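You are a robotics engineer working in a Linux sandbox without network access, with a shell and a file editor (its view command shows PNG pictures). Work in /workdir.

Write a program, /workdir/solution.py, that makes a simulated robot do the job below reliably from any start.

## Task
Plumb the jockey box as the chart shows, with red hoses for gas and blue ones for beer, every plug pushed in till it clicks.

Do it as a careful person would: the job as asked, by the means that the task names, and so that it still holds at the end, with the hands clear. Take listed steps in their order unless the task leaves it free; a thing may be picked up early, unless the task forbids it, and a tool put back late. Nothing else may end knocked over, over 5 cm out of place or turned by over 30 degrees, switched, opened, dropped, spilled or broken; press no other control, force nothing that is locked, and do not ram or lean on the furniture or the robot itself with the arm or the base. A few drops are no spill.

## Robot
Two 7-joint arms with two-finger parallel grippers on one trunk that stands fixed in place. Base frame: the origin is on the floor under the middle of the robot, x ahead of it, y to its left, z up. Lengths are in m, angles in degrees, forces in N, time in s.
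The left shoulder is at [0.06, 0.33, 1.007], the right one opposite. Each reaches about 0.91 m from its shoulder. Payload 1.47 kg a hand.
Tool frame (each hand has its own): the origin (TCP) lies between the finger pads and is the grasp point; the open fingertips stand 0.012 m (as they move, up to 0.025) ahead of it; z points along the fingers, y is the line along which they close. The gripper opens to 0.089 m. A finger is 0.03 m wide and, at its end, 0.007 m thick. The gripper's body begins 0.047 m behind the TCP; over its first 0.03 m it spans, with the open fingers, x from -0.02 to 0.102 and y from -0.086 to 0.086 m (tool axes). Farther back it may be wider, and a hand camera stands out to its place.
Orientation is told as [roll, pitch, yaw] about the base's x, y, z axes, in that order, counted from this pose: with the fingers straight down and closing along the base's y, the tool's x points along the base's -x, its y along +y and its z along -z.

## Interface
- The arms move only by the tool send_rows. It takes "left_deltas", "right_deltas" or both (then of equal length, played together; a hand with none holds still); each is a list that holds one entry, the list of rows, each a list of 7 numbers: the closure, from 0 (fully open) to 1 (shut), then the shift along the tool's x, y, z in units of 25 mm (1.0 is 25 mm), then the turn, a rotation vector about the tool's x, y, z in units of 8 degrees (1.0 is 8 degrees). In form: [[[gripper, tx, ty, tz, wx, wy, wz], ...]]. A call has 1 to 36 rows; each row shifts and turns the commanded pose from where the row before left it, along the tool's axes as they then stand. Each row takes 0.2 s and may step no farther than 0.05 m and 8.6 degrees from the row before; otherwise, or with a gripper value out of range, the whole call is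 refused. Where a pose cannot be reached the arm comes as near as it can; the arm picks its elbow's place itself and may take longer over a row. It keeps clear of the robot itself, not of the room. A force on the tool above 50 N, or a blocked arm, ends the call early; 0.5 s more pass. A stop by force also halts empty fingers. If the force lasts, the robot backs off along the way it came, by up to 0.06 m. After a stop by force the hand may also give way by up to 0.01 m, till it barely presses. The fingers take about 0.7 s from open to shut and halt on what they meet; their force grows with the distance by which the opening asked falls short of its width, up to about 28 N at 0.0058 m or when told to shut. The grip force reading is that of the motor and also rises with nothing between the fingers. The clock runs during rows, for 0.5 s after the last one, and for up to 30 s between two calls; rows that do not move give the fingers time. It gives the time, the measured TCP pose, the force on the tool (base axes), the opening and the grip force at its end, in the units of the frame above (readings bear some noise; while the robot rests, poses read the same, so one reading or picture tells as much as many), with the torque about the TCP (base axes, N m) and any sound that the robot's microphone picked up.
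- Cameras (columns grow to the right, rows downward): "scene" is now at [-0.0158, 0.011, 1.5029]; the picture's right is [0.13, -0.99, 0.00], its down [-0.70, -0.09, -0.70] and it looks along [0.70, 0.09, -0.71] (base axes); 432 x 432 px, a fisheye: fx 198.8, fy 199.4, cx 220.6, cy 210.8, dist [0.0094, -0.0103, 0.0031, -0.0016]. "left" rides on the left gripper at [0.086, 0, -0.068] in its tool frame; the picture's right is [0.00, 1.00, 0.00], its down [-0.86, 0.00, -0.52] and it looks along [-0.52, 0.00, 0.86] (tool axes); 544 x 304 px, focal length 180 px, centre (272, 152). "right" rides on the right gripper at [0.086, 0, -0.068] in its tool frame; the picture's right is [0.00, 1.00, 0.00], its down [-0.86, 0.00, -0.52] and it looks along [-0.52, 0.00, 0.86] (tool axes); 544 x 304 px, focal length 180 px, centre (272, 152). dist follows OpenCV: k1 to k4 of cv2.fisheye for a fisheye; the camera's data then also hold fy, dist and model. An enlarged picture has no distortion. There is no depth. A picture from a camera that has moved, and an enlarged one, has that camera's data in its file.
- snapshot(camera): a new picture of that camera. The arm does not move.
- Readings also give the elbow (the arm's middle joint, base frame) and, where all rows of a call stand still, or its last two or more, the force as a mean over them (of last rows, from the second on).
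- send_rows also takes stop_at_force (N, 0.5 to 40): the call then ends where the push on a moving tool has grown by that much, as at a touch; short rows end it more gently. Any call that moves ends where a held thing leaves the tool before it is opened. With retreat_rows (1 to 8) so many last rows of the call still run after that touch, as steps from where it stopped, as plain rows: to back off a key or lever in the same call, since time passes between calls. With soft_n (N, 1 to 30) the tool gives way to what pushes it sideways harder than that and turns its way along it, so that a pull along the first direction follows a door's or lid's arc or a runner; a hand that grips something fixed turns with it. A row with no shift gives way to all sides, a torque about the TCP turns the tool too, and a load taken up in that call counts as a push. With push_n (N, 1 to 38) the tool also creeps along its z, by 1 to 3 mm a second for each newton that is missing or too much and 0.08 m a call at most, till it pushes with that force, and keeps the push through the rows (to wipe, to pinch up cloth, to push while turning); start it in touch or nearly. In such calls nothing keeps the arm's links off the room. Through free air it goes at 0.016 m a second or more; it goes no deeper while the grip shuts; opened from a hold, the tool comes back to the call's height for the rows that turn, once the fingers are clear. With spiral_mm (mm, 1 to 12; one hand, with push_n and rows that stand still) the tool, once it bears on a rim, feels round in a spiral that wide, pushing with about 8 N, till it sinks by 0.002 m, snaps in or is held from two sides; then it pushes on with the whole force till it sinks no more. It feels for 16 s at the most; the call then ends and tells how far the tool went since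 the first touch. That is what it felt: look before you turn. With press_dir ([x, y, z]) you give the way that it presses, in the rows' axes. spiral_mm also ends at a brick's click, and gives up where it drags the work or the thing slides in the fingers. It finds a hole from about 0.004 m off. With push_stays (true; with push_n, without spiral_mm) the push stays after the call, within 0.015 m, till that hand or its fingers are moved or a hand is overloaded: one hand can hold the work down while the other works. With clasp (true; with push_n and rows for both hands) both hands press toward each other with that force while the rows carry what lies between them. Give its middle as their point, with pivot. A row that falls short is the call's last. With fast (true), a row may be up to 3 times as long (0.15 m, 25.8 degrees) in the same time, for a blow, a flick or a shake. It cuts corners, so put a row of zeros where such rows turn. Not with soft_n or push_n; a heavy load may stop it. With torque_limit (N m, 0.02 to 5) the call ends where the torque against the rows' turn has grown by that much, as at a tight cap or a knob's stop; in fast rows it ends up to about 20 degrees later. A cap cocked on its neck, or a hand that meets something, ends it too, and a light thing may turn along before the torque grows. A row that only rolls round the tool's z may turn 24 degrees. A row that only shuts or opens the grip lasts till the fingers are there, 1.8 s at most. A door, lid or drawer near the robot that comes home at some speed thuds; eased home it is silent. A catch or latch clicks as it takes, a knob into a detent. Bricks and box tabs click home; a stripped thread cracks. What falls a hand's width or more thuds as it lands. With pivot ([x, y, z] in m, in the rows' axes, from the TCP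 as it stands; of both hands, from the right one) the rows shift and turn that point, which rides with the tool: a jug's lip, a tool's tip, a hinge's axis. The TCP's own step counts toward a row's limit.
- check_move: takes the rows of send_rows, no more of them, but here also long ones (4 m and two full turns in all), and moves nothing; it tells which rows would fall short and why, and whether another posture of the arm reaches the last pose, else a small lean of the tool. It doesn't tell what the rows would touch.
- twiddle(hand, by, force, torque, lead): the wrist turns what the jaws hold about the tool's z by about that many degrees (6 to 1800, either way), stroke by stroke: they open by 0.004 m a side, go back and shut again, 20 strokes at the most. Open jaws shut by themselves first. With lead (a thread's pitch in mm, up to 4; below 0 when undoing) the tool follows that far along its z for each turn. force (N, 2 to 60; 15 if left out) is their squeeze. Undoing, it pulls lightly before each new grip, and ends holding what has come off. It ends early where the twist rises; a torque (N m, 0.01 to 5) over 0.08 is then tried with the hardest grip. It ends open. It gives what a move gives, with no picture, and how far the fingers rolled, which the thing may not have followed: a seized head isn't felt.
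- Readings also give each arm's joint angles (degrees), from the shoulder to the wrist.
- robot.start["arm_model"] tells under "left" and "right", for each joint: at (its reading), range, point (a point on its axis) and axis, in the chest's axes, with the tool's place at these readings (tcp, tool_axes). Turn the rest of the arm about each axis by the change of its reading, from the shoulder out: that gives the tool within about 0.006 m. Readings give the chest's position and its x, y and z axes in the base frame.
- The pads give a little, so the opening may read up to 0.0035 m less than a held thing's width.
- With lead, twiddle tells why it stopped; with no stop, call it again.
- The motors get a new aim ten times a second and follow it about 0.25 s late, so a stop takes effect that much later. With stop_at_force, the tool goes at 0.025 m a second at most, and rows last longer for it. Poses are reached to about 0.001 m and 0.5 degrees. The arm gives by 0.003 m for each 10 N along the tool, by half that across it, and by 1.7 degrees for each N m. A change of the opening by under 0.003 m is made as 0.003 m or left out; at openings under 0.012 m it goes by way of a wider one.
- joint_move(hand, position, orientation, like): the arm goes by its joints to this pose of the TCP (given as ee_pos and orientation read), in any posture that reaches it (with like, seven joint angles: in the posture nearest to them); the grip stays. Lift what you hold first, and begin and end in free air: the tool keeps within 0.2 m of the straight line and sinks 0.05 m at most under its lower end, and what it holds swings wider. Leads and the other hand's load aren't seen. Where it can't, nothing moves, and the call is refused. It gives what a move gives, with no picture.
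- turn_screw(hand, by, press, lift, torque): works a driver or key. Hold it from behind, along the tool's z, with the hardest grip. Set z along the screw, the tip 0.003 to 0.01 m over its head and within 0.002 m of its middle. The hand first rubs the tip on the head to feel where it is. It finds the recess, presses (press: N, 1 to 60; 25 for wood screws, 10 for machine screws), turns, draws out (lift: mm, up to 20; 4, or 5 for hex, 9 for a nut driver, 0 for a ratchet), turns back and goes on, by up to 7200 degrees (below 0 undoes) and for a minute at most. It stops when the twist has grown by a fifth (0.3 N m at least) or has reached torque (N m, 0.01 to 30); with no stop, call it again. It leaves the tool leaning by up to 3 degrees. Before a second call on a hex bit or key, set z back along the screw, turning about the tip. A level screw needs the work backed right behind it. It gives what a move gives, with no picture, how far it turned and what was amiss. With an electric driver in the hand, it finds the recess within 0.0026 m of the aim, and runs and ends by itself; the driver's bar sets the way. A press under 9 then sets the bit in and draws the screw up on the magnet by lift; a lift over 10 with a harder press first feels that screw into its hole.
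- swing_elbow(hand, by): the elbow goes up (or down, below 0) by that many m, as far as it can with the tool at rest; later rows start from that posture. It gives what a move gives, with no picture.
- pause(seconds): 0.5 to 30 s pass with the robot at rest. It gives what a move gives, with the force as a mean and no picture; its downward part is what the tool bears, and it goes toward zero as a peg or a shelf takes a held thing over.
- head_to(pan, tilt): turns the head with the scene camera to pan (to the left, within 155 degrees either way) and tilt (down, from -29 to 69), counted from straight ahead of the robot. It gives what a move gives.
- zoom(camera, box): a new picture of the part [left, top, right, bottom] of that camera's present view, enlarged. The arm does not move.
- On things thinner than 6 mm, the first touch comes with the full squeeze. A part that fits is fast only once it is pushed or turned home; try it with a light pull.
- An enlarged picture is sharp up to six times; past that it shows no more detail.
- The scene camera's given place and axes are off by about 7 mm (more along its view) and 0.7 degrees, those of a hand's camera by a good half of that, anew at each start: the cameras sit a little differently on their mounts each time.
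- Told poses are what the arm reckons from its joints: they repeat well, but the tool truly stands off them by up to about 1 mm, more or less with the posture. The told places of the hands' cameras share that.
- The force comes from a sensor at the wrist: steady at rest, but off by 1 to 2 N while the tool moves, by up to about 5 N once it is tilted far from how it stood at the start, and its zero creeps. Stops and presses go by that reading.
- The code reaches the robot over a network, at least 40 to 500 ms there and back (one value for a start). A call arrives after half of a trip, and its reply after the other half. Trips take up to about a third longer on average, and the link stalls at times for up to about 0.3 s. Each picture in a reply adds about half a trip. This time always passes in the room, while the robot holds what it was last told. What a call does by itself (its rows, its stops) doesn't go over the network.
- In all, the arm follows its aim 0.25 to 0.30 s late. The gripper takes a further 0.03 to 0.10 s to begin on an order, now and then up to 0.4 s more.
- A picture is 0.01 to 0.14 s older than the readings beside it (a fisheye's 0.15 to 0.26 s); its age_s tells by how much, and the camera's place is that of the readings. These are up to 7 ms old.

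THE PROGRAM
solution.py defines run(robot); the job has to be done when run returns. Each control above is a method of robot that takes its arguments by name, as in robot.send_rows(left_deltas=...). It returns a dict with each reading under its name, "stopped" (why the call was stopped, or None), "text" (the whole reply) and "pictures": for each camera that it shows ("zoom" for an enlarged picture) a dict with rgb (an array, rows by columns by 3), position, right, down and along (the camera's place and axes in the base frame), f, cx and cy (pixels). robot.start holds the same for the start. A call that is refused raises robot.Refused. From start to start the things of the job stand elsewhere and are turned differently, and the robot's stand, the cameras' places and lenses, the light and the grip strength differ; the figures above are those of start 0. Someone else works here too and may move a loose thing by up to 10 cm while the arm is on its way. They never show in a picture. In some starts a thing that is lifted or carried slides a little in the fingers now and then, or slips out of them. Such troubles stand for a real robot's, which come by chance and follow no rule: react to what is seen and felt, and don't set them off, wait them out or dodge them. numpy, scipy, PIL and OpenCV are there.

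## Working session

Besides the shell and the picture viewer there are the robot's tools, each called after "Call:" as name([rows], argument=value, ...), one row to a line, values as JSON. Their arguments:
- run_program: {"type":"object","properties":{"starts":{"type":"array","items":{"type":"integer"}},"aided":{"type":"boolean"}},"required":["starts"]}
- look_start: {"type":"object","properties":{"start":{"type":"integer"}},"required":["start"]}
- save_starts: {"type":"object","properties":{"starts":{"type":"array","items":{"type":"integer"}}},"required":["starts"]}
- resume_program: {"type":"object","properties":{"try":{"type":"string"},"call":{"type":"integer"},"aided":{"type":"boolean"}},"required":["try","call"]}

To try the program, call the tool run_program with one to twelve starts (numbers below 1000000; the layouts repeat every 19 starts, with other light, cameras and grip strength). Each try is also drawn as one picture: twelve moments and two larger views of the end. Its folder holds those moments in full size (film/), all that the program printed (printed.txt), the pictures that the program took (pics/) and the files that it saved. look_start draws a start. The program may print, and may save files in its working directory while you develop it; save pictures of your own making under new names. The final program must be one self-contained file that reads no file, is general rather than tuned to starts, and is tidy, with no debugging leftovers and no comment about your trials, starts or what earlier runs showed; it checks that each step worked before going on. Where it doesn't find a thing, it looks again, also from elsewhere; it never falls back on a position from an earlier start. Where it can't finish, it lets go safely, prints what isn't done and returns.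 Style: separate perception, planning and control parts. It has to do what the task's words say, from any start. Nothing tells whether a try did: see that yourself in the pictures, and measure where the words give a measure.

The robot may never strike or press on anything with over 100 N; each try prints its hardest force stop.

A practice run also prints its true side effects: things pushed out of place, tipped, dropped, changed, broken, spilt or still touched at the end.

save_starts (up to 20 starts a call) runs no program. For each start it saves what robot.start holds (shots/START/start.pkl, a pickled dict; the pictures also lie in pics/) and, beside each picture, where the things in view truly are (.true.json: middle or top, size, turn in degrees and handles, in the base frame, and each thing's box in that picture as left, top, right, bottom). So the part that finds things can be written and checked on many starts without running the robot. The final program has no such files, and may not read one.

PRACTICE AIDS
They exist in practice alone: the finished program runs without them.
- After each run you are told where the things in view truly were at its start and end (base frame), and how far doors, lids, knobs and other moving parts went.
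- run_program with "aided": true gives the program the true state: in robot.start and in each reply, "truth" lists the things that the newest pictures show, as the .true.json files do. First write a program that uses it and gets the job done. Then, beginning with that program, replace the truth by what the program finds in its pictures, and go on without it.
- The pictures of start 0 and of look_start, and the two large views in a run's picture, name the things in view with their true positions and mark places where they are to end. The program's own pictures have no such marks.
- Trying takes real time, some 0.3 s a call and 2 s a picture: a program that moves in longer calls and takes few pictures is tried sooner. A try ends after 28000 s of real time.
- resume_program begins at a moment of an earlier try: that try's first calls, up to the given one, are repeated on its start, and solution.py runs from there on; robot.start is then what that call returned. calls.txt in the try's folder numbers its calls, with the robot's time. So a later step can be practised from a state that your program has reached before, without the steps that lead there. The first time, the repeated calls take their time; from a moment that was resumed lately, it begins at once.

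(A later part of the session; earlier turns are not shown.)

View /workdir/v/b.png

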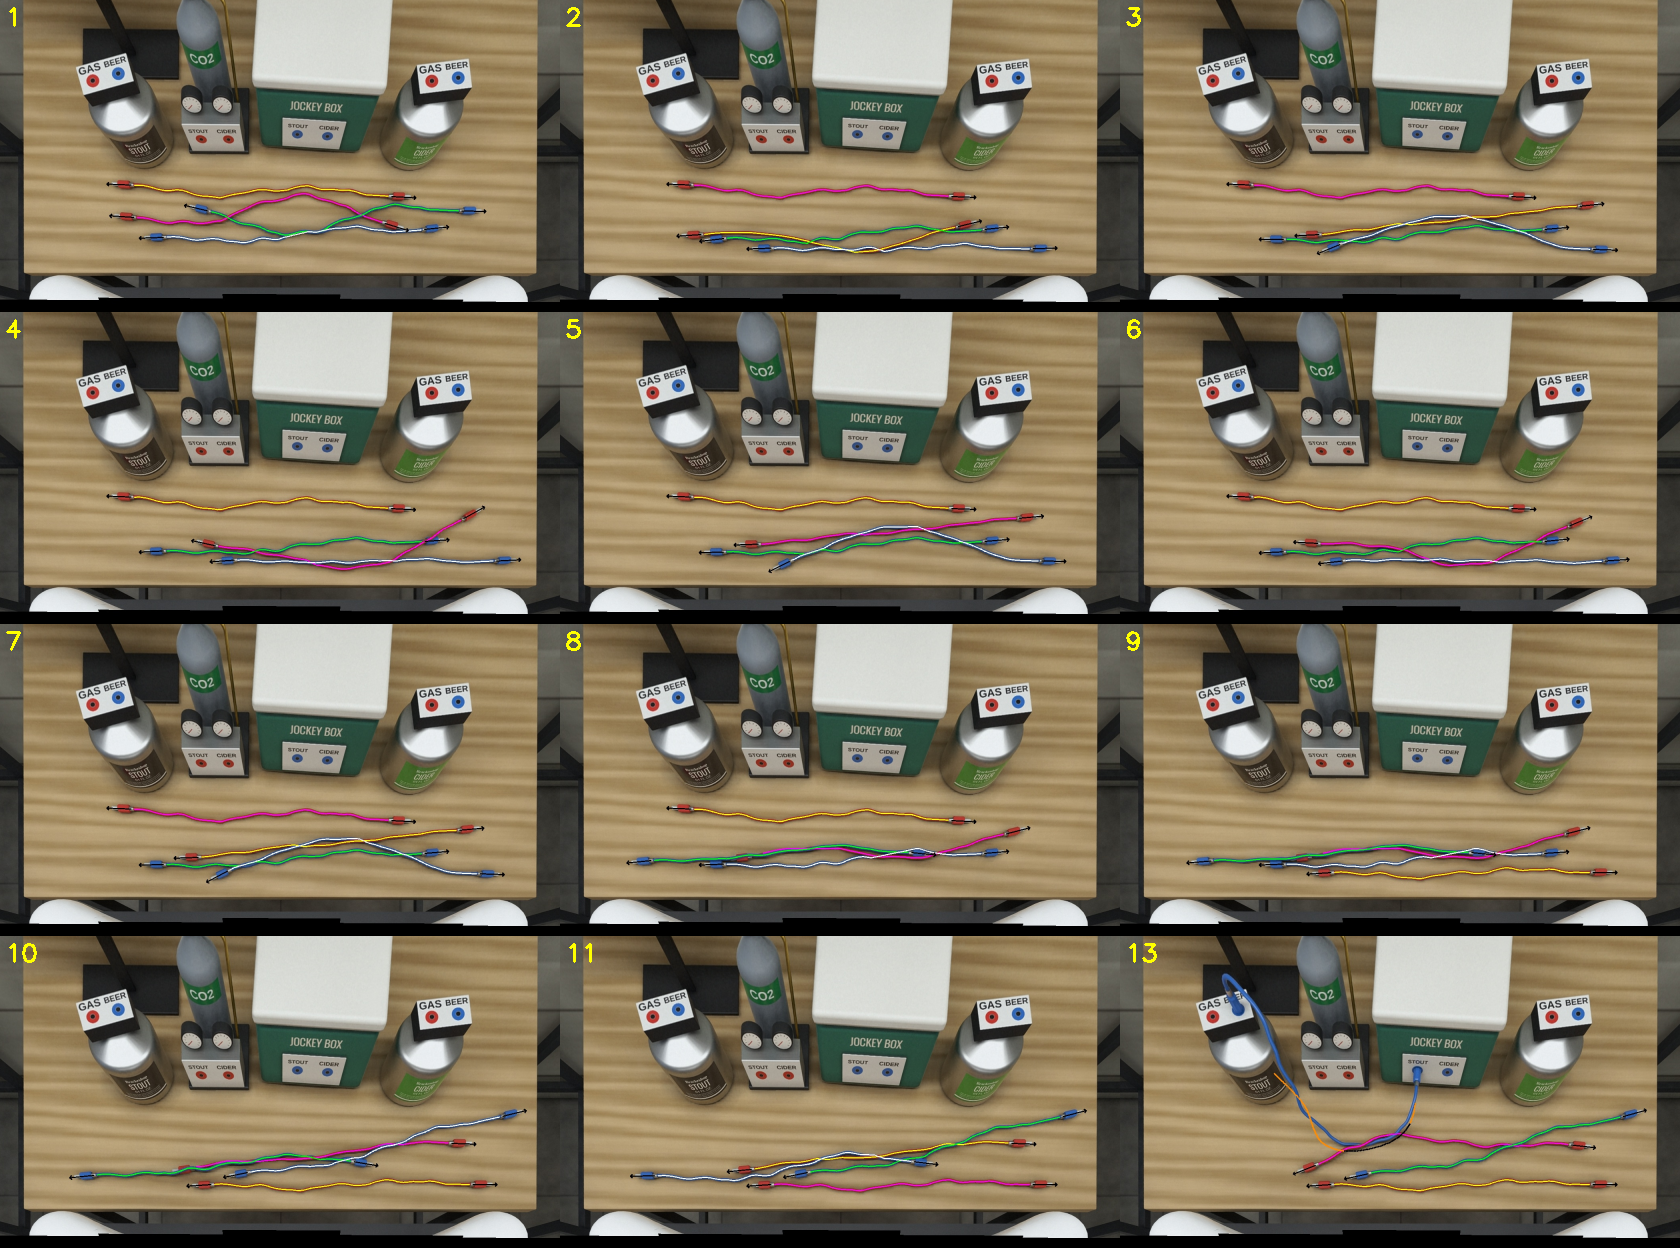

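View /workdir/v/c.png

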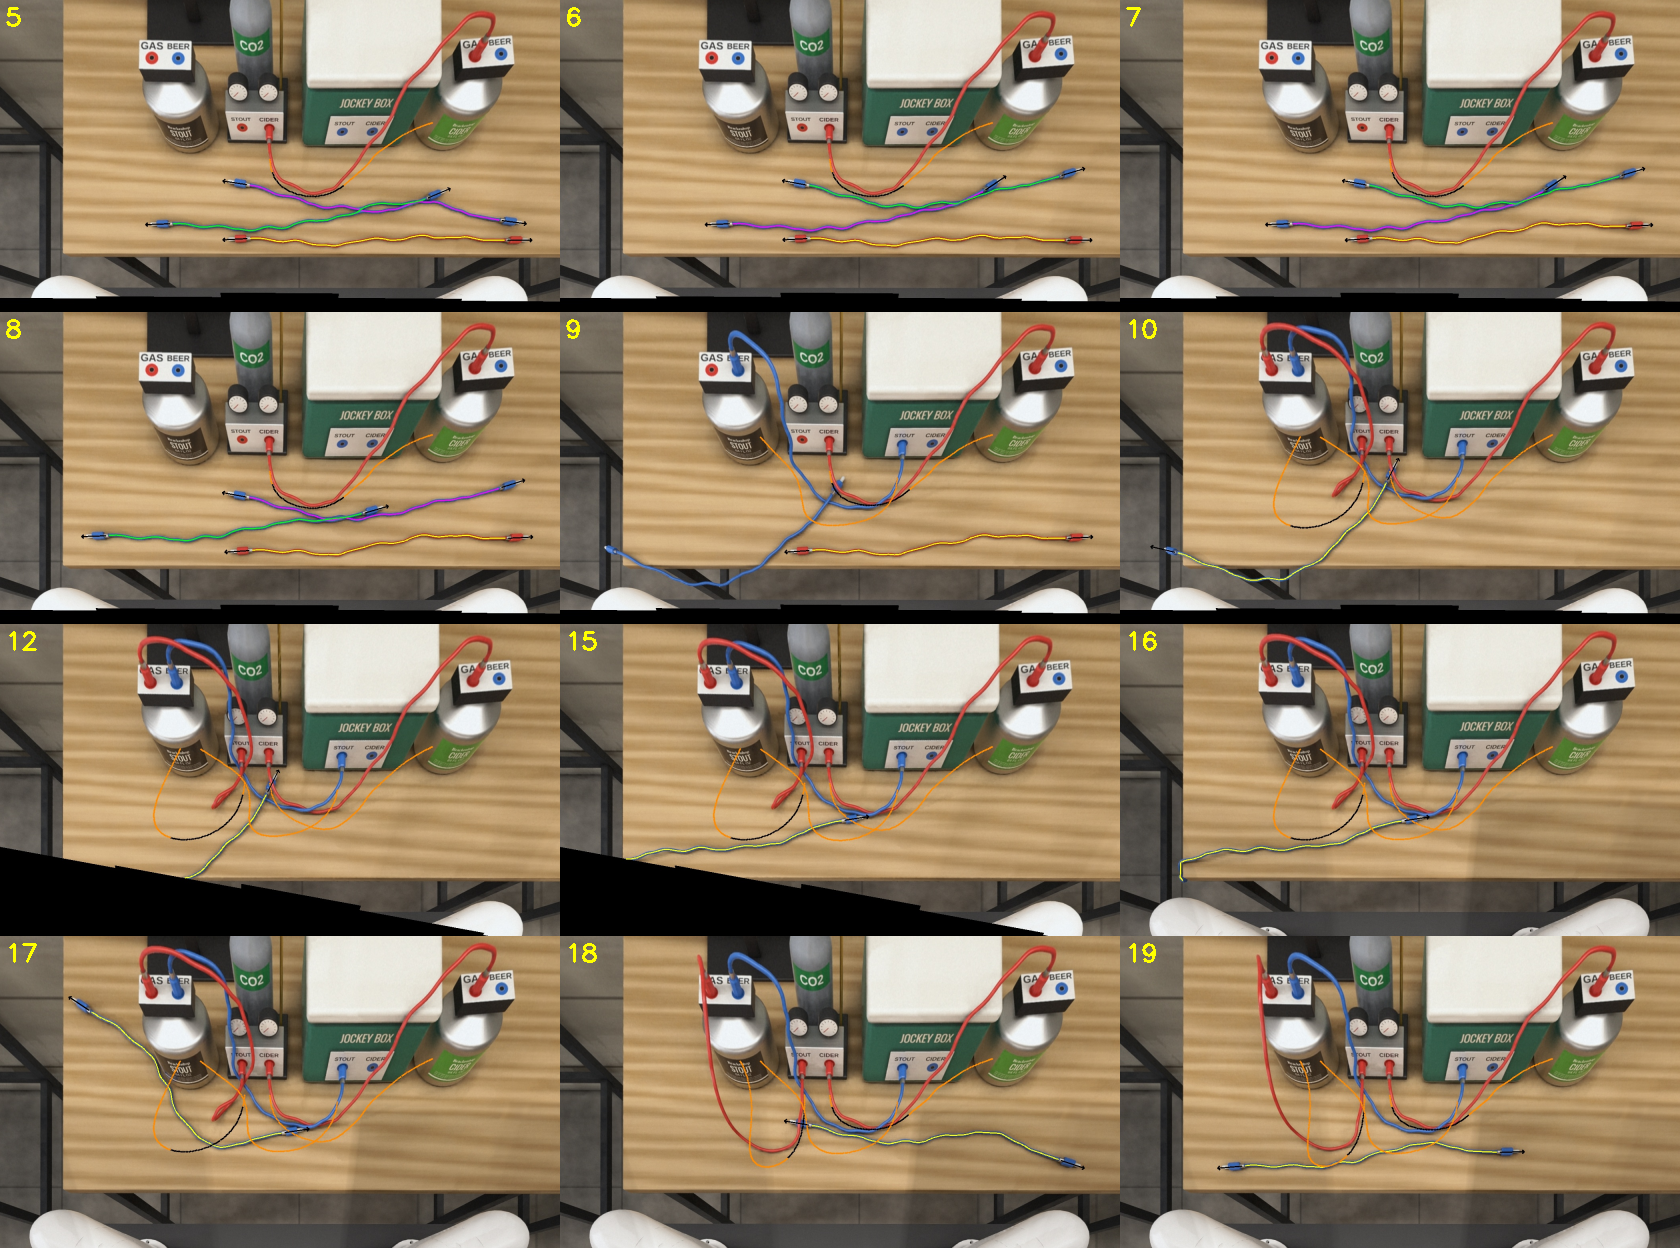

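```bash
cd /workdir && wc -l src/*.py && cat src/5_plans.py
```

```text
    94 src/0_head.py
   399 src/1_perception.py
   312 src/2_hoses.py
    81 src/3_bench.py
   211 src/4_model.py
   703 src/5_plans.py
   199 src/6_control.py
   407 src/7_job.py
  2406 total


# ---- Taking hold ---------------------------------------------------------------------

CRUISE_HEIGHT = 0.32
HOVER_HEIGHT = 0.05
CARRY_HEIGHT = 0.22
SWING_HEIGHT = 0.24
LOOK_GAP = 0.04
# How far a held plug may be from the socket of its other end, and how far apart the tips of a stretched hose lie.
TAUT, STRETCHED = 0.57, 0.752
# How much of a hose, from the tip of its plug on, stands straight out of a socket.
STUB = 0.17
# A hose that is held farther than this behind its plug does not follow where the fingers point.
LONG_LEAD = 0.16
PLUG_OPENINGS = (0.032, 0.027, 0.023)
HOSE_OPENINGS = (0.026, 0.018)
# How a hand may stand over what it takes: (turn from the way that the plug points, lean, roll).
FOR_SOCKET = {kind: [(0, lean, roll) for lean in leans for roll in (0, -0.16, 0.16)] for kind, leans in LEANS.items()}
FOR_PLUG_SHIFT = [(flip, 0.17 * (not roll), roll) for flip in (0, np.pi) for roll in (0, -0.16, 0.16, -0.3, 0.3, -0.42, 0.42)]
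FOR_HOSE_SHIFT = [(flip, 0, roll) for flip in (0, np.pi) for roll in (0, -0.2, 0.2)]


@dataclass(eq=False)
class Grasp:
    """A way to take a plug, or (with no plug) to take its hose `behind` the plug."""
    hand: str
    colour: str
    pose: np.ndarray
    flip: float
    opening: float
    plug: Plug = None
    behind: float = 0.0
    cost: float = 0.0
    approach: list = None

    @property
    def rise(self):
        """How high the hand has to be for the plug to be off the table."""
        return 0.04 + 0.5 * min(self.behind, LONG_LEAD)

    def is_free_of(self, strands, bench):
        return overhang(self.pose[:3], self.pose[3], strands, bench) < BLOCKED

    @property
    def hover(self):
        return moved(self.pose, HOVER_HEIGHT * rising(self.pose))

    @property
    def grip(self):
        return Grip.at(self.pose, fingertip_drop(self.pose, self.opening))


def can_face(yaw, hand):
    """Whether the hand's wrist may be able to take this yaw."""
    return -60 < SIDE[hand] * np.degrees(yaw) < 320


def can_reach(pose, hand):
    return can_face(pose[3], hand) and extension(pose, hand) < 0.63 and stretch(pose, hand) > 0.17


def aloft(pose, hand, bench):
    """The pose above this one from which the hand travels, drawn in where the arm is short."""
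    shoulder = shoulder_of(hand)[:2]
    reach = np.clip(stretch(pose, hand), 0.26, 0.55)
    return pose_at(np.r_[shoulder + reach * unit(pose[:2] - shoulder), bench.table + CRUISE_HEIGHT], pose[3], -0.15)


def has_approach(grasp, survey, bench):
    """Find a way from the waiting place to just over a grasp; False if the hand has no room there.

    Where a finished hose is in the way, the hand comes down in front of it and moves in low.
    """
    if grasp.approach is None:
        top = aloft(grasp.pose, grasp.hand, bench)
        ways = ([moved(top, [-back, 0, 0]), moved(grasp.hover, [-front, 0, 0.04 * (front < 0.05)]), grasp.hover]
                for back, front in ((0, 0), (0.05, 0.017), (0.1, 0.033), (0.08, 0.07), (0.12, 0.11)))
        ways = [way for way in ways if stretch(way[0], grasp.hand) > 0.15] or [[top, moved(grasp.hover, 0.04 * UP), grasp.hover]]
        grasp.approach = next((way for way in sorted(ways, key=lambda way: not keeps_off(way[:2], survey.strands))
                               if way_is_clear([park_pose(grasp.hand)] + way + [grasp.pose], bench, opening=grasp.opening)), [])
    return bool(grasp.approach)


def grasps_at(point, axis, openings, others, stances, hands, survey, bench, **what):
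    """The ways for these hands to close their fingers round what lies at this point along this axis.

    The upper finger of a hand that is well rolled passes over a hose that lies beside a plug.
    """
    rooms, over_hoses = (finger_rooms(point, bearing(axis), things) for things in (others, others[others[:, 2] > bench.table + 0.007]))
    over_hoses = np.where(rooms > 0.009, over_hoses - BODY_RADIUS, rooms)
    for hand, (flip, lean, roll), turns in itertools.product(hands, stances, (-1, 0, 1)):
        pose = pose_at(point, bearing(axis) + flip + 2 * np.pi * turns, -lean, roll)
        room = np.where(np.array([1, -1]) * roll * np.cos(flip) > 0.25, over_hoses, rooms).min()
        opening = next((opening for opening in openings[bool(roll):] if opening / 2 + 0.008 < room), None)
        misses = bench.missed(pose)
        if not opening or misses > 1 or not can_reach(pose, hand) or bench.inside(point) < 0.012:
            continue
        hindered = min(overhang(point, pose[3], survey.strands, bench), 2 * BLOCKED)
        if overhang(point, pose[3], low_ones(survey.strands, bench), bench) < BLOCKED and clearance(pose, bench, opening)[0] > 0.004:
            yield Grasp(hand, pose=pose, flip=flip, opening=opening, **what,
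                        cost=8 * (openings[0] - opening) + 0.6 * abs(roll) + 0.5 * abs(lean - stances[0][1]) * (not roll) + hindered
                        + 0.1 * misses + max(stretch(point, hand) - 0.5, 0) + 0.03 * abs(SIDE[hand] * pose[3] - np.pi / 2))


def clutter_round(plug, survey):
    """All that lies on the table but the plug itself."""
    offset = survey.clutter - plug.face
    along, across = offset @ plug.axis, offset @ np.cross(UP, plug.axis)
    own = (np.abs(across) < 0.016) & (along > BODY_END - 0.012) & (along < 0.012)
    others = [other.at(run) for other in survey.plugs if other is not plug for run in np.arange(BODY_END, STEM_END, 0.003)]
    paths = [hose.path for hose in survey.hoses if hose is not survey.hose_of(plug)]
    return np.vstack([survey.clutter[~own], np.reshape(others, (-1, 3))] + paths)


def clutter_beside(hose, survey):
    """All that lies on the table but this hose and its plugs."""
    own = hose.spots
    widths = np.where(np.arange(len(own)) < len(hose.path), 0.008, 0.016)
    distances, nearest = cKDTree(own[:, :2]).query(survey.clutter[:, :2])
    return np.vstack([survey.clutter[distances > widths[nearest]]] + [other.path for other in survey.hoses if other is not hose])


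def plug_grasps(plug, stances, survey, bench, hands=HANDS):
    """The ways to take a plug straight from the table, the best first."""
    if not isinstance(plug, Plug):
        return []
    grasps = grasps_at(plug.at(HOLD_DISTANCE), plug.axis, PLUG_OPENINGS, clutter_round(plug, survey), stances, hands,
                       survey, bench, colour=plug.colour, plug=plug)
    return sorted(grasps, key=lambda grasp: grasp.cost)


def free_grasps(plug, stances, survey, bench, hands=HANDS):
    """The ways to take a plug that the hand can get to past the finished hoses, the best first."""
    return [grasp for grasp in plug_grasps(plug, stances, survey, bench, hands)
            if grasp.is_free_of(survey.strands, bench) and has_approach(grasp, survey, bench)]


def hose_grasps(hose, end, survey, bench, hands):
    """The ways to take a hose near one end."""
    path, others = hose.path_from(end), clutter_beside(hose, survey)
    run = arc_lengths(path)
    for distance in np.arange(0.025, min(run[-1] - 0.02, HOSE_LENGTH / 2 - hose.hidden(end)), 0.015):
        ahead, point, back = (path[np.searchsorted(run, distance + shift)] for shift in (-0.015, 0, 0.015))
        behind = distance + hose.hidden(end) + HOLD_DISTANCE - FERRULE_END
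        for grasp in grasps_at(point, heading(bearing(ahead - back)), HOSE_OPENINGS, others, FOR_HOSE_SHIFT, hands,
                               survey, bench, colour=hose.colour, behind=behind):
            grasp.cost += 0.25 + 4 * behind
            yield grasp


# ---- Carrying ------------------------------------------------------------------------

@dataclass(eq=False)
class Errand:
    """One hand's part of a plan: take hold, lift (in step with the other hand, if that has a
    part too), and carry to a socket or to a place on the table."""
    grasp: Grasp
    lift: list
    carry: list
    socket: Socket = None
    tipping: "Tipping" = None

    @property
    def waypoints(self):
        end = [self.grasp.grip.pose_before(self.socket, self.carry[-1], -STEM_END - 0.008)] if self.socket else []
        return self.grasp.approach + [self.grasp.pose] + self.lift + self.carry + end


def lifted(grasp, rise, back):
    """The pose to which a hand rises from a grasp, drawing back along the hose and coming upright."""
    away = min(2 * rise, 0.1) * (rising(grasp.pose) - UP) - back * heading(grasp.pose[3] + grasp.flip)
    return pose_at(grasp.pose[:3] + rise * UP + away, *grasp.pose[3:5])


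def has_room_at(socket, grip, like, hand, bench):
    way = [grip.pose_before(socket, like, gap) for gap in (LOOK_GAP, -STEM_END)]
    return extension(way[1], hand) < 0.615 and way_is_clear(way, bench)


def ways_to_panel(start, grip, hand, socket, bench):
    """Ways to a socket of the regulator or the box, the plainest first."""
    for roll in sorted(np.linspace(-0.9, 0.9, 13), key=abs):
        like = pose_at(socket.point, bearing(socket.fixture.back), 0, roll)
        if abs(like[3] - start[3]) < np.radians(280) and has_room_at(socket, grip, like, hand, bench):
            staged = moved(grip.pose_before(socket, like, LOOK_GAP + 0.025), 0.02 * UP)
            for share, back in ((0.7, 0.02), (0.7, 0.07), (0.2, 0.07), (0.2, 0.14)):
                middle = moved(start + share * (staged - start), [-back, 0, 0.02])
                yield [middle, staged, grip.pose_before(socket, like, LOOK_GAP)]


def ways_to_keg(start, grip, hand, socket, bench):
    """Ways to a socket on a keg; the hand tips over while it points across, where the wrist turns freely."""
    for angle in (120, 105, 135, 90, 150, 160, 170, 75, 185):
        like = pose_at(socket.point, SIDE[hand] * np.radians(angle))
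        if has_room_at(socket, grip, like, hand, bench):
            over = grip.pose_before(socket, like, LOOK_GAP)
            for back in (0.08, 0.15):
                middle = pose_at(over[:3] + [-back, 0, 0.03], SIDE[hand] * np.radians(min(angle, 120)), 0.75 * over[4])
                yield [middle, moved(over, [-0.02, 0, 0.03]), over]


def way_to(socket, start, grip, hand, bench, tether=None):
    """The best clear way to a socket that leaves slack in a hose tied at `tether`; None if there is none."""
    ways = (ways_to_keg if socket.on_keg else ways_to_panel)(start, grip, hand, socket, bench)
    if bench.misses:
        ways = sorted(ways, key=lambda way: bench.missed(way[-1]))
    return next((way for way in ways if is_slack([start] + way, tether) and way_is_clear([start] + way, bench, loaded=True)), None)


def is_slack(way, tether):
    if tether is None:
        return True
    spans = [np.linalg.norm(pose[:3] - tether) for pose in way]
    return max(spans) <= max(spans[0], TAUT)


def tether_of(hose):
    return hose.anchor and hose.anchor.at(FERRULE_END)


def lifting_ways(hose, grasps, ends, survey, bench):
    """Ways on which both hands raise a hose, round the front of any that arch over it, and come to these poses."""
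    firsts = [lifted(grasp, 0.05, 0.015) for grasp in grasps]
    middle = np.mean(firsts, 0)[:3]

    def stage(span, front, height):
        share = min(span / np.linalg.norm(firsts[0][:3] - firsts[1][:3]), 1)
        points = [middle + share * (first[:3] - middle) for first in firsts]
        return [pose_at([max(min(point[0], front), 0.22), point[1], bench.table + height], *first[3:5])
                for point, first in zip(points, firsts)]

    routes = [[stage(0.56, max(first[0] for first in firsts) - back, CARRY_HEIGHT)] for back in (0.0, 0.04, 0.08)]
    front = survey.strands[:, 0].min(initial=np.inf) - 0.05
    if front < hose.path[:, 0].max():
        routes.insert(0, [stage(0.63, front, 0.15), stage(0.58, front, CARRY_HEIGHT + 0.08)])
    for route in routes:
        ways = [list(way) for way in zip(firsts, *route, ends)]
        if all(way_is_clear([grasp.pose] + way, bench, loaded=True) and keeps_off([grasp.pose] + way, survey.strands)
               for grasp, way in zip(grasps, ways)):
            yield ways


def grasp_pairs(hose, hands, stances, survey, bench):
    """The ways for these hands to take both plugs of a hose, each from its own stances, the best first."""
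    if not all(isinstance(end, Plug) for end in hose.ends) or abs(hose.path[0, 1] - hose.path[-1, 1]) < 0.2:
        return []
    plugs = sorted(hose.ends, key=lambda plug: SIDE[hands[1]] * plug.face[1])
    choices = [free_grasps(plug, some, survey, bench, [hand]) for plug, some, hand in zip(plugs, stances, hands)]
    return sorted(itertools.product(*choices), key=lambda pair: pair[0].cost + pair[1].cost)


def liftings(hose, hands, kinds, waiting, survey, bench):
    """Grasps on both plugs, fit for sockets of these kinds, and ways to lift the hose till the second hand is about at `waiting`."""
    for grasps in grasp_pairs(hose, hands, [FOR_SOCKET[kind] for kind in kinds], survey, bench):
        places = ([pose_at(np.r_[waiting - [back, SIDE[hands[1]] * apart], bench.table + CARRY_HEIGHT + 0.3 * back],
                           SIDE[grasp.hand] * np.pi / 2, grasp.pose[4]) for grasp, apart in zip(grasps, (0.5, 0))]
                  for back in (0, 0.06, 0.12))
        ways = (lifts for ends in places for lifts in lifting_ways(hose, grasps, ends, survey, bench))
        yield from ((grasps, lifts) for lifts in itertools.islice(ways, 2))


def hands_for(panel, bench):
    """The hand away from the keg that belongs to this socket, and the one on its side."""
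    return HANDS[::-1] if bench.keg_socket(panel).point[1] > panel.point[1] else HANDS


def two_handed_plans(hose, panel, survey, bench):
    """Plans that take a hose by both its plugs and connect it, first at the panel, then at the keg."""
    keg, hands = bench.keg_socket(panel), hands_for(panel, bench)
    waiting = np.array([keg.point[0] - 0.19, panel.point[1] + SIDE[hands[1]] * min(abs(keg.point[1] - panel.point[1]) + 0.1, 0.42)])
    for grasps, lifts in liftings(hose, hands, (panel.fixture.kind, "keg"), waiting, survey, bench):
        carries = [way_to(socket, lift[-1], grasp.grip, grasp.hand, bench, tether) for grasp, lift, socket, tether
                   in zip(grasps, lifts, (panel, keg), (lifts[1][-1][:3], panel.at(FERRULE_END)))]
        if all(carries):
            yield [Errand(*parts) for parts in zip(grasps, lifts, carries, (panel, keg))]


def relay_plans(hose, panel, survey, bench):
    """Plans for a panel that only the hand on the keg's side reaches: the other lays its plug down for that hand."""
    waiting = panel.point[:2] - [0.2, 0]
    for (far, near), lifts in liftings(hose, hands_for(panel, bench), ("keg", panel.fixture.kind), waiting, survey, bench):
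        carry = way_to(panel, lifts[1][-1], near.grip, near.hand, bench, lifts[0][-1][:3])
        asides = (way for way in ways_aside(far, lifts[0][-1], panel, survey, bench) if stretch(way[-1], near.hand) < 0.68)
< truncated lines 295-458 >
...(list(itertools.product(np.arange(0.2, 0.64, 0.012), np.arange(-0.27, 0.28, 0.03),
                                                 [bench.table + BODY_RADIUS], np.linspace(-0.2, 0.2, 9))))
        lines = places[:, None, :3] + STRETCHED * np.linspace(0.5, -0.5, LINE_POINTS)[:, None] * heading(np.pi / 2 + places[:, 3:])
        lines = lines[bench.inside(lines[:, [0, -1]]).min(1) > 0.04]
        lines = lines[np.minimum(distance_to_fixtures(lines[:, ::3], bench),
                                 cKDTree(survey.strands[:, :2]).query(lines[:, ::3, :2])[0] + 0.01).min(1) > 0.03]
        travel = np.linalg.norm(lines.mean(1) - hose.path.mean(0), axis=1)
        return cls(True, lines, lines[:, -1], 0.07 * travel + 0.4 * contact(lines, hose, survey))

    def only(self, rows):
        return Lays(self.high, self.lines[rows], self.roots[rows], self.costs[rows])

    def holds(self, grasp, start):
        """The poses of a hand with this grasp that lay the end down, and the effort to get there from `start`."""
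        points, yaws = plugs_on(self.lines)
        points, turns = points - grasp.behind * heading(yaws), wrap(yaws + grasp.flip - start[3])
        travel = np.linalg.norm((points - start[:3])[:, :2], axis=1)
        return (np.column_stack(np.broadcast_arrays(*points.T, start[3] + turns, grasp.pose[4], 0)),
                self.costs + 0.03 * np.abs(turns) + (not self.high) * (0.02 + 0.2 * travel + grasp.behind)
                + 2 * np.maximum(stretch(points, grasp.hand) - 0.58, 0))


def swing(grasp, lift, pose, root, bench):
    """Waypoints on which a hand raises a hose, swings it about `root` into line with a pose, and draws it there."""
    def raised(like, span):
        offset = (like[:3] - root) * [1, 1, 0]
        spot = root + (min(np.linalg.norm(offset), span) - 0.07) * unit(offset)
        return pose_at(np.r_[spot[:2], bench.table + SWING_HEIGHT], like[3], pose[4])

    return [raised(lift, np.inf), raised(pose, STRETCHED - STEM_END + HOLD_DISTANCE - grasp.behind), raised(pose, np.inf)]


def way_down(grasp, pose):
    """The last waypoints before a hand lays a hose down at this pose; they lay its dangling end out."""
    return [moved(pose, grasp.rise * UP + 0.3 * min(grasp.behind, LONG_LEAD) * heading(pose[3] + grasp.flip)), moved(pose, 0.012 * UP)]


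def can_lay(grasp, way, tether, strands, bench):
    return (all(can_face(pose[3], grasp.hand) for pose in way) and is_slack(way, tether)
            and way_is_clear(way, bench, loaded=True, opening=grasp.opening) and keeps_off(way, strands))


def free_end_costs(lines, hose, anchor, survey, bench):
    """How hard it is to take the free plug of a hose that is plugged in at `anchor`, for each of these lines."""
    others = (crowding(lines, other.line(other.ends[0])[None]) for other in survey.hoses if other is not hose)
    return (taking_costs(lines, hands_for(anchor, bench)[1], bench)
            + highest(others)[0] + hindrance(*plugs_on(lines), survey.strands, bench))


def ways_aside(grasp, start, anchor, survey, bench):
    """Ways to lay down a held plug whose hose has been plugged in at `anchor`, the best first."""
    lays = Lays.of(np.array([start[:3], anchor.at(STEM_END - STUB), anchor.at(STEM_END)]), False, True, survey, bench)
    poses, efforts = lays.holds(grasp, start)
    costs = efforts + free_end_costs(lays.lines, survey.hose_of(grasp.plug), anchor, survey, bench)
    ways = (way_down(grasp, pose) for pose in poses[np.argsort(costs)[:200]])
    return itertools.islice((way for way in ways if can_lay(grasp, [start] + way, anchor.at(FERRULE_END), survey.strands, bench)), 10)


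@dataclass
class Shift:
    """A way to lay a hose down anew with one hand: how hard the job is after it, what it takes, and how far it moves each end."""
    hose: Hose
    grasp: Grasp
    pose: np.ndarray
    root: np.ndarray
    after: float
    effort: float
    moves: dict

    def plans(self, strands, survey, bench):
        """Its plan, if the hand has room for it and keeps off these parts of the finished hoses."""
        grasp = self.grasp
        lift = lifted(grasp, grasp.rise, 0.005 + 0.1 * grasp.behind)
        way = ([] if self.root is None else swing(grasp, lift, self.pose, self.root, bench)) + way_down(grasp, self.pose)
        if (grasp.is_free_of(strands, bench) and has_approach(grasp, survey, bench) and way_is_clear([grasp.pose, lift], bench)
                and keeps_off([grasp.pose, lift], strands) and can_lay(grasp, [lift] + way, tether_of(self.hose), strands, bench)):
            yield [Errand(grasp, [lift], way)]


def upset_by(hose):
    """How much raising this hose upsets those that lie on it."""
    return sum(0.4 * burden(other.line(other.ends[0])[None], hose.line(hose.ends[0])[None])[0] for other in hose.under)


def shifts_by(hose, end, survey, bench, hands=HANDS, least=0.0):
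    """The best shifts of a hose by this end that move its other end by `least` or more."""
    grasps = plug_grasps(end, FOR_PLUG_SHIFT, survey, bench, hands) + list(hose_grasps(hose, end, survey, bench, hands))
    grasps, line = sorted(grasps, key=lambda grasp: grasp.cost)[:24], hose.line(end)
    can_rise = not hose.anchor and cKDTree(survey.strands[:, :2]).query(line[:, :2])[0].min() > 0.02
    for high in {False, bool(can_rise)}:
        lays = Lays.of(line, high, bool(hose.anchor), survey, bench)
        lays = lays.only(np.linalg.norm(lays.lines[:, -1] - line[-1], axis=1) >= least)
        if not grasps or not len(lays.lines):
            continue
        after = (free_end_costs(lays.lines, hose, hose.anchor, survey, bench) if hose.anchor
                 else Outlook(survey, bench, hose, lays).cost())
        for grasp in grasps:
            poses, efforts = lays.holds(grasp, grasp.pose)
            order = np.argsort(after + efforts)
            if grasp.behind > LONG_LEAD and not high:
                order = order[(poses[order, :3] - grasp.pose[:3]) @ heading(grasp.pose[3] + grasp.flip) < 0.1]
            for i in order[[rank for rank in (0, 3, 10, 30, 80) if rank < len(order)]]:
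                moves = dict(zip((end, hose.other(end)), np.linalg.norm((lays.lines[i] - line)[[0, -1], :2], axis=1)))
                yield Shift(hose, grasp, poses[i], lays.roots[i] if high else None, after[i],
                            0.1 + high * upset_by(hose) + efforts[i] + 0.4 * grasp.cost, moves)


def lane_plans(hose, pairs, line, survey, bench):
    """Plans in which both hands take a hose by its plugs and lay it along this line."""
    def pose_of(grasp, height, pull=0.0):
        (point,), (yaw,) = plugs_on(line[None, ::int(SIDE[grasp.hand])])
        return pose_at(point + height * UP + pull * heading(yaw), grasp.pose[3] + wrap(yaw + grasp.flip - grasp.pose[3]), grasp.pose[4])

    for grasps in pairs[:6]:
        downs = [[pose_of(grasp, 0.14, -0.008), pose_of(grasp, 0.06, -0.001), pose_of(grasp, 0.012, 0.001)] for grasp in grasps]
        if all(can_reach(down[-1], grasp.hand) and can_lay(grasp, down, None, survey.strands, bench) for grasp, down in zip(grasps, downs)):
            for lifts in itertools.islice(lifting_ways(hose, grasps, [down[0] for down in downs], survey, bench), 1):
                yield [Errand(grasp, lift + down[1:], down[-1:]) for grasp, lift, down in zip(grasps, lifts, downs)]


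# ---- A hose under a keg --------------------------------------------------------------

@dataclass
class Tipping:
    """How a hand takes a keg by the block on its top, and the arc from upright on which it tips it back."""
    hand: str
    keg: Fixture
    approach: list
    arc: list
    back: list
    upright: np.ndarray

    @property
    def waypoints(self):
        return self.approach + self.back + self.arc[:1]


def tipping_of(keg, rim_distance, bench):
    """Tip a keg till a plug can pass under it, so far from the point of the rim that it stands on."""
    hand, lean = HANDS[int(keg.middle[1] < 0)], bench.lean_of(keg)
    hinge = np.cross(UP, keg.back)
    pivot = keg.middle + turn(lean * hinge) @ (KEG_RADIUS * keg.back - KINDS["keg"][2] * UP)
    grip = (KEG_BLOCK_OFFSET - KEG_RADIUS) * keg.back + (KINDS["keg"][2] - 0.01) * UP

    def holding(angle):
        return pose_at(pivot + turn(angle * hinge) @ grip, bearing(keg.back) + SIDE[hand] * np.pi / 2, 0.6, SIDE[hand] * angle)

    angles = np.linspace(0, np.arcsin(min(0.026 / rim_distance, 0.35)), 8)
    over = moved(holding(lean), 0.06 * UP)
    return Tipping(hand, keg, [aloft(over, hand, bench), over, holding(lean)], [holding(angle) for angle in angles],
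                   [holding(angle) for angle in angles if angle > lean], pivot + (keg.points - pivot) @ turn(lean * hinge))


def keg_on(hose, bench):
    """The keg that stands on a hose or pinches it with its rim, if any."""
    return next((keg for keg in bench.kegs if np.linalg.norm((hose.path - keg.middle)[:, :2], axis=1).min()
                 < KEG_RADIUS + 0.003 + 0.002 * min(bench.snags, 2)), None)


def unpinning_plans(hose, keg, survey, bench):
    """Plans in which one hand tips a keg and the other draws the hose out from under it."""
    stuck = min(hose.ends, key=lambda end: np.linalg.norm(hose.path_from(end)[0] - keg.middle))
    line = hose.line(stuck)
    away = np.linalg.norm((line - keg.middle)[:, :2], axis=1)
    tipping = tipping_of(keg, KEG_RADIUS + (keg.middle - line[away.argmin()]) @ keg.back, bench)
    shifts = shifts_by(hose, hose.other(stuck), survey, bench, set(HANDS) - {tipping.hand}, arc_lengths(line)[away < KEG_RADIUS + 0.02][-1])
    for shift in sorted(shifts, key=lambda shift: shift.after + shift.effort):
        yield from ([replace(errand, tipping=tipping)] for errand, in shift.plans(survey.strands, survey, bench))


# ---- What to do next -----------------------------------------------------------------

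def shifting_options(hose, now, survey, bench):
    """Costs, hands and plans of the shifts that make the job easier than it is `now`, or at least move a plug that cannot be taken.

    A hose that hangs over the table's edge is taken by that end. The gain is doubtful where the hose drags others
    along or is held far from its plug.
    """
    ends = [end for end in hose.ends if not isinstance(end, Socket)]
    hanging = [end for end in ends if bench.inside(hose.line(end)[:8]).min() < -0.04]
    stuck = [end for end in ends if not free_grasps(end, FOR_SOCKET["box"], survey, bench)]
    doubt = 0.1 + 0.2 * ramp(contact(hose.line(ends[0])[None], hose, survey)[0], 0, 0.3)
    for shift in (shift for end in hanging or ends for shift in shifts_by(hose, end, survey, bench)):
        gain = now - shift.after
        if gain > 0.06 or any(shift.moves[some] > 0.06 for some in stuck or ends):
            cost = shift.after + shift.effort + (gain * (doubt + shift.grasp.behind) if gain > 0.06 else 0.5 if stuck else 1.2)
            yield cost, shift.grasp.hand, shift.plans(survey.strands, survey, bench)
            if shift.root is None and len(survey.strands):
                yield cost + 0.25, shift.grasp.hand, shift.plans(low_ones(survey.strands, bench), survey, bench)


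def lane_options(hose, now, survey, bench):
    """The same for both hands, which lay the whole hose just where they mean to."""
    pairs = grasp_pairs(hose, HANDS, [FOR_PLUG_SHIFT] * 2, survey, bench)
    lays = pairs and Lays.lanes(hose, survey, bench)
    if lays and len(lays.lines):
        after = Outlook(survey, bench, hose, lays).cost()
        costs = after + lays.costs + 0.12 + upset_by(hose) + 0.2 * sum(grasp.cost for grasp in pairs[0])
        for i in np.argsort(costs)[:200:5]:
            if after[i] < now - 0.06:
                yield costs[i], "both", lane_plans(hose, pairs, lays.lines[i], survey, bench)


def best_first(options):
    return (plan for _, some in sorted(options, key=lambda option: option[0]) for plan in itertools.islice(some, 10))


class Planner:
    """Offers plans, and grows wary of shifting hoses about in ways that have not made the job easier."""

    def __init__(self, bench):
        self.bench, self.done, self.easiest, self.flops = bench, 0, np.inf, []

    def take_stock(self, survey, last_plan):
        done, cost = sum(socket.filled for socket in self.bench.sockets), Outlook(survey, self.bench).cost()[0]
        if done > self.done:
            self.done, self.easiest, self.flops = done, np.inf, []
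        if last_plan and cost > self.easiest - 0.06:
            self.flops.append((last_plan[0].grasp.colour, "both" if len(last_plan) > 1 else last_plan[0].grasp.hand))
        self.easiest = min(self.easiest, cost)

    def warily(self, hose, options):
        return [(cost + 0.12 * len(self.flops) + 0.12 * self.flops.count((hose.colour, hand)), plans) for cost, hand, plans in options]

    def urgent_plans(self, survey):
        """The plans for a hose that is plugged in at one end only or lies under a keg."""
        bench = self.bench
        for hose in survey.hoses:
            if hose.anchor:
                end = hose.other(hose.anchor)
                yield from one_handed_plans(hose, end, bench.keg_socket(hose.anchor), survey, bench)
                now = free_end_costs(hose.line(end)[None], hose, hose.anchor, survey, bench)[0]
                yield from itertools.islice(best_first(self.warily(hose, shifting_options(hose, now, survey, bench))), 20)
            elif keg_on(hose, bench):
                yield from itertools.islice(unpinning_plans(hose, keg_on(hose, bench), survey, bench), 20)

    def usual_plans(self, survey):
        """The plans that leave the easiest job first; a hose for which a plan exists is easier to get at than it looks."""
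        bench, outlook, options = self.bench, Outlook(survey, self.bench), []
        free = [hose for hose in survey.hoses if not hose.anchor and not keg_on(hose, bench)]
        for (hose, panel), (cost,) in outlook.beginnings().items():
            if hose in free:
                cost -= 0.5 * outlook.access(hose, set(outlook.hoses) - {hose}, ())[0]
                options += [(cost, two_handed_plans(hose, panel, survey, bench)), (cost + 0.2, relay_plans(hose, panel, survey, bench))]
                options += [(cost + 1.8, one_handed_plans(hose, end, panel, survey, bench)) for end in hose.ends]
        for hose, kind in itertools.product(free, (lane_options, shifting_options)):
            options += self.warily(hose, kind(hose, outlook.cost()[0], survey, bench))
        return itertools.islice(best_first(options), 100)

    def plans(self, survey, last_plan=None):
        """Every plan worth trying, the best first; the last ones chance pushing a finished hose aside."""
        self.take_stock(survey, last_plan)
        note("   stock", round(Outlook(survey, self.bench).cost()[0], 2), round(self.easiest, 2), len(self.flops))  #DEV
        for seen in [survey] + [replace(survey, strands=NOTHING)] * bool(len(survey.strands)):
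            yield from self.urgent_plans(seen)
            yield from self.usual_plans(seen)
```

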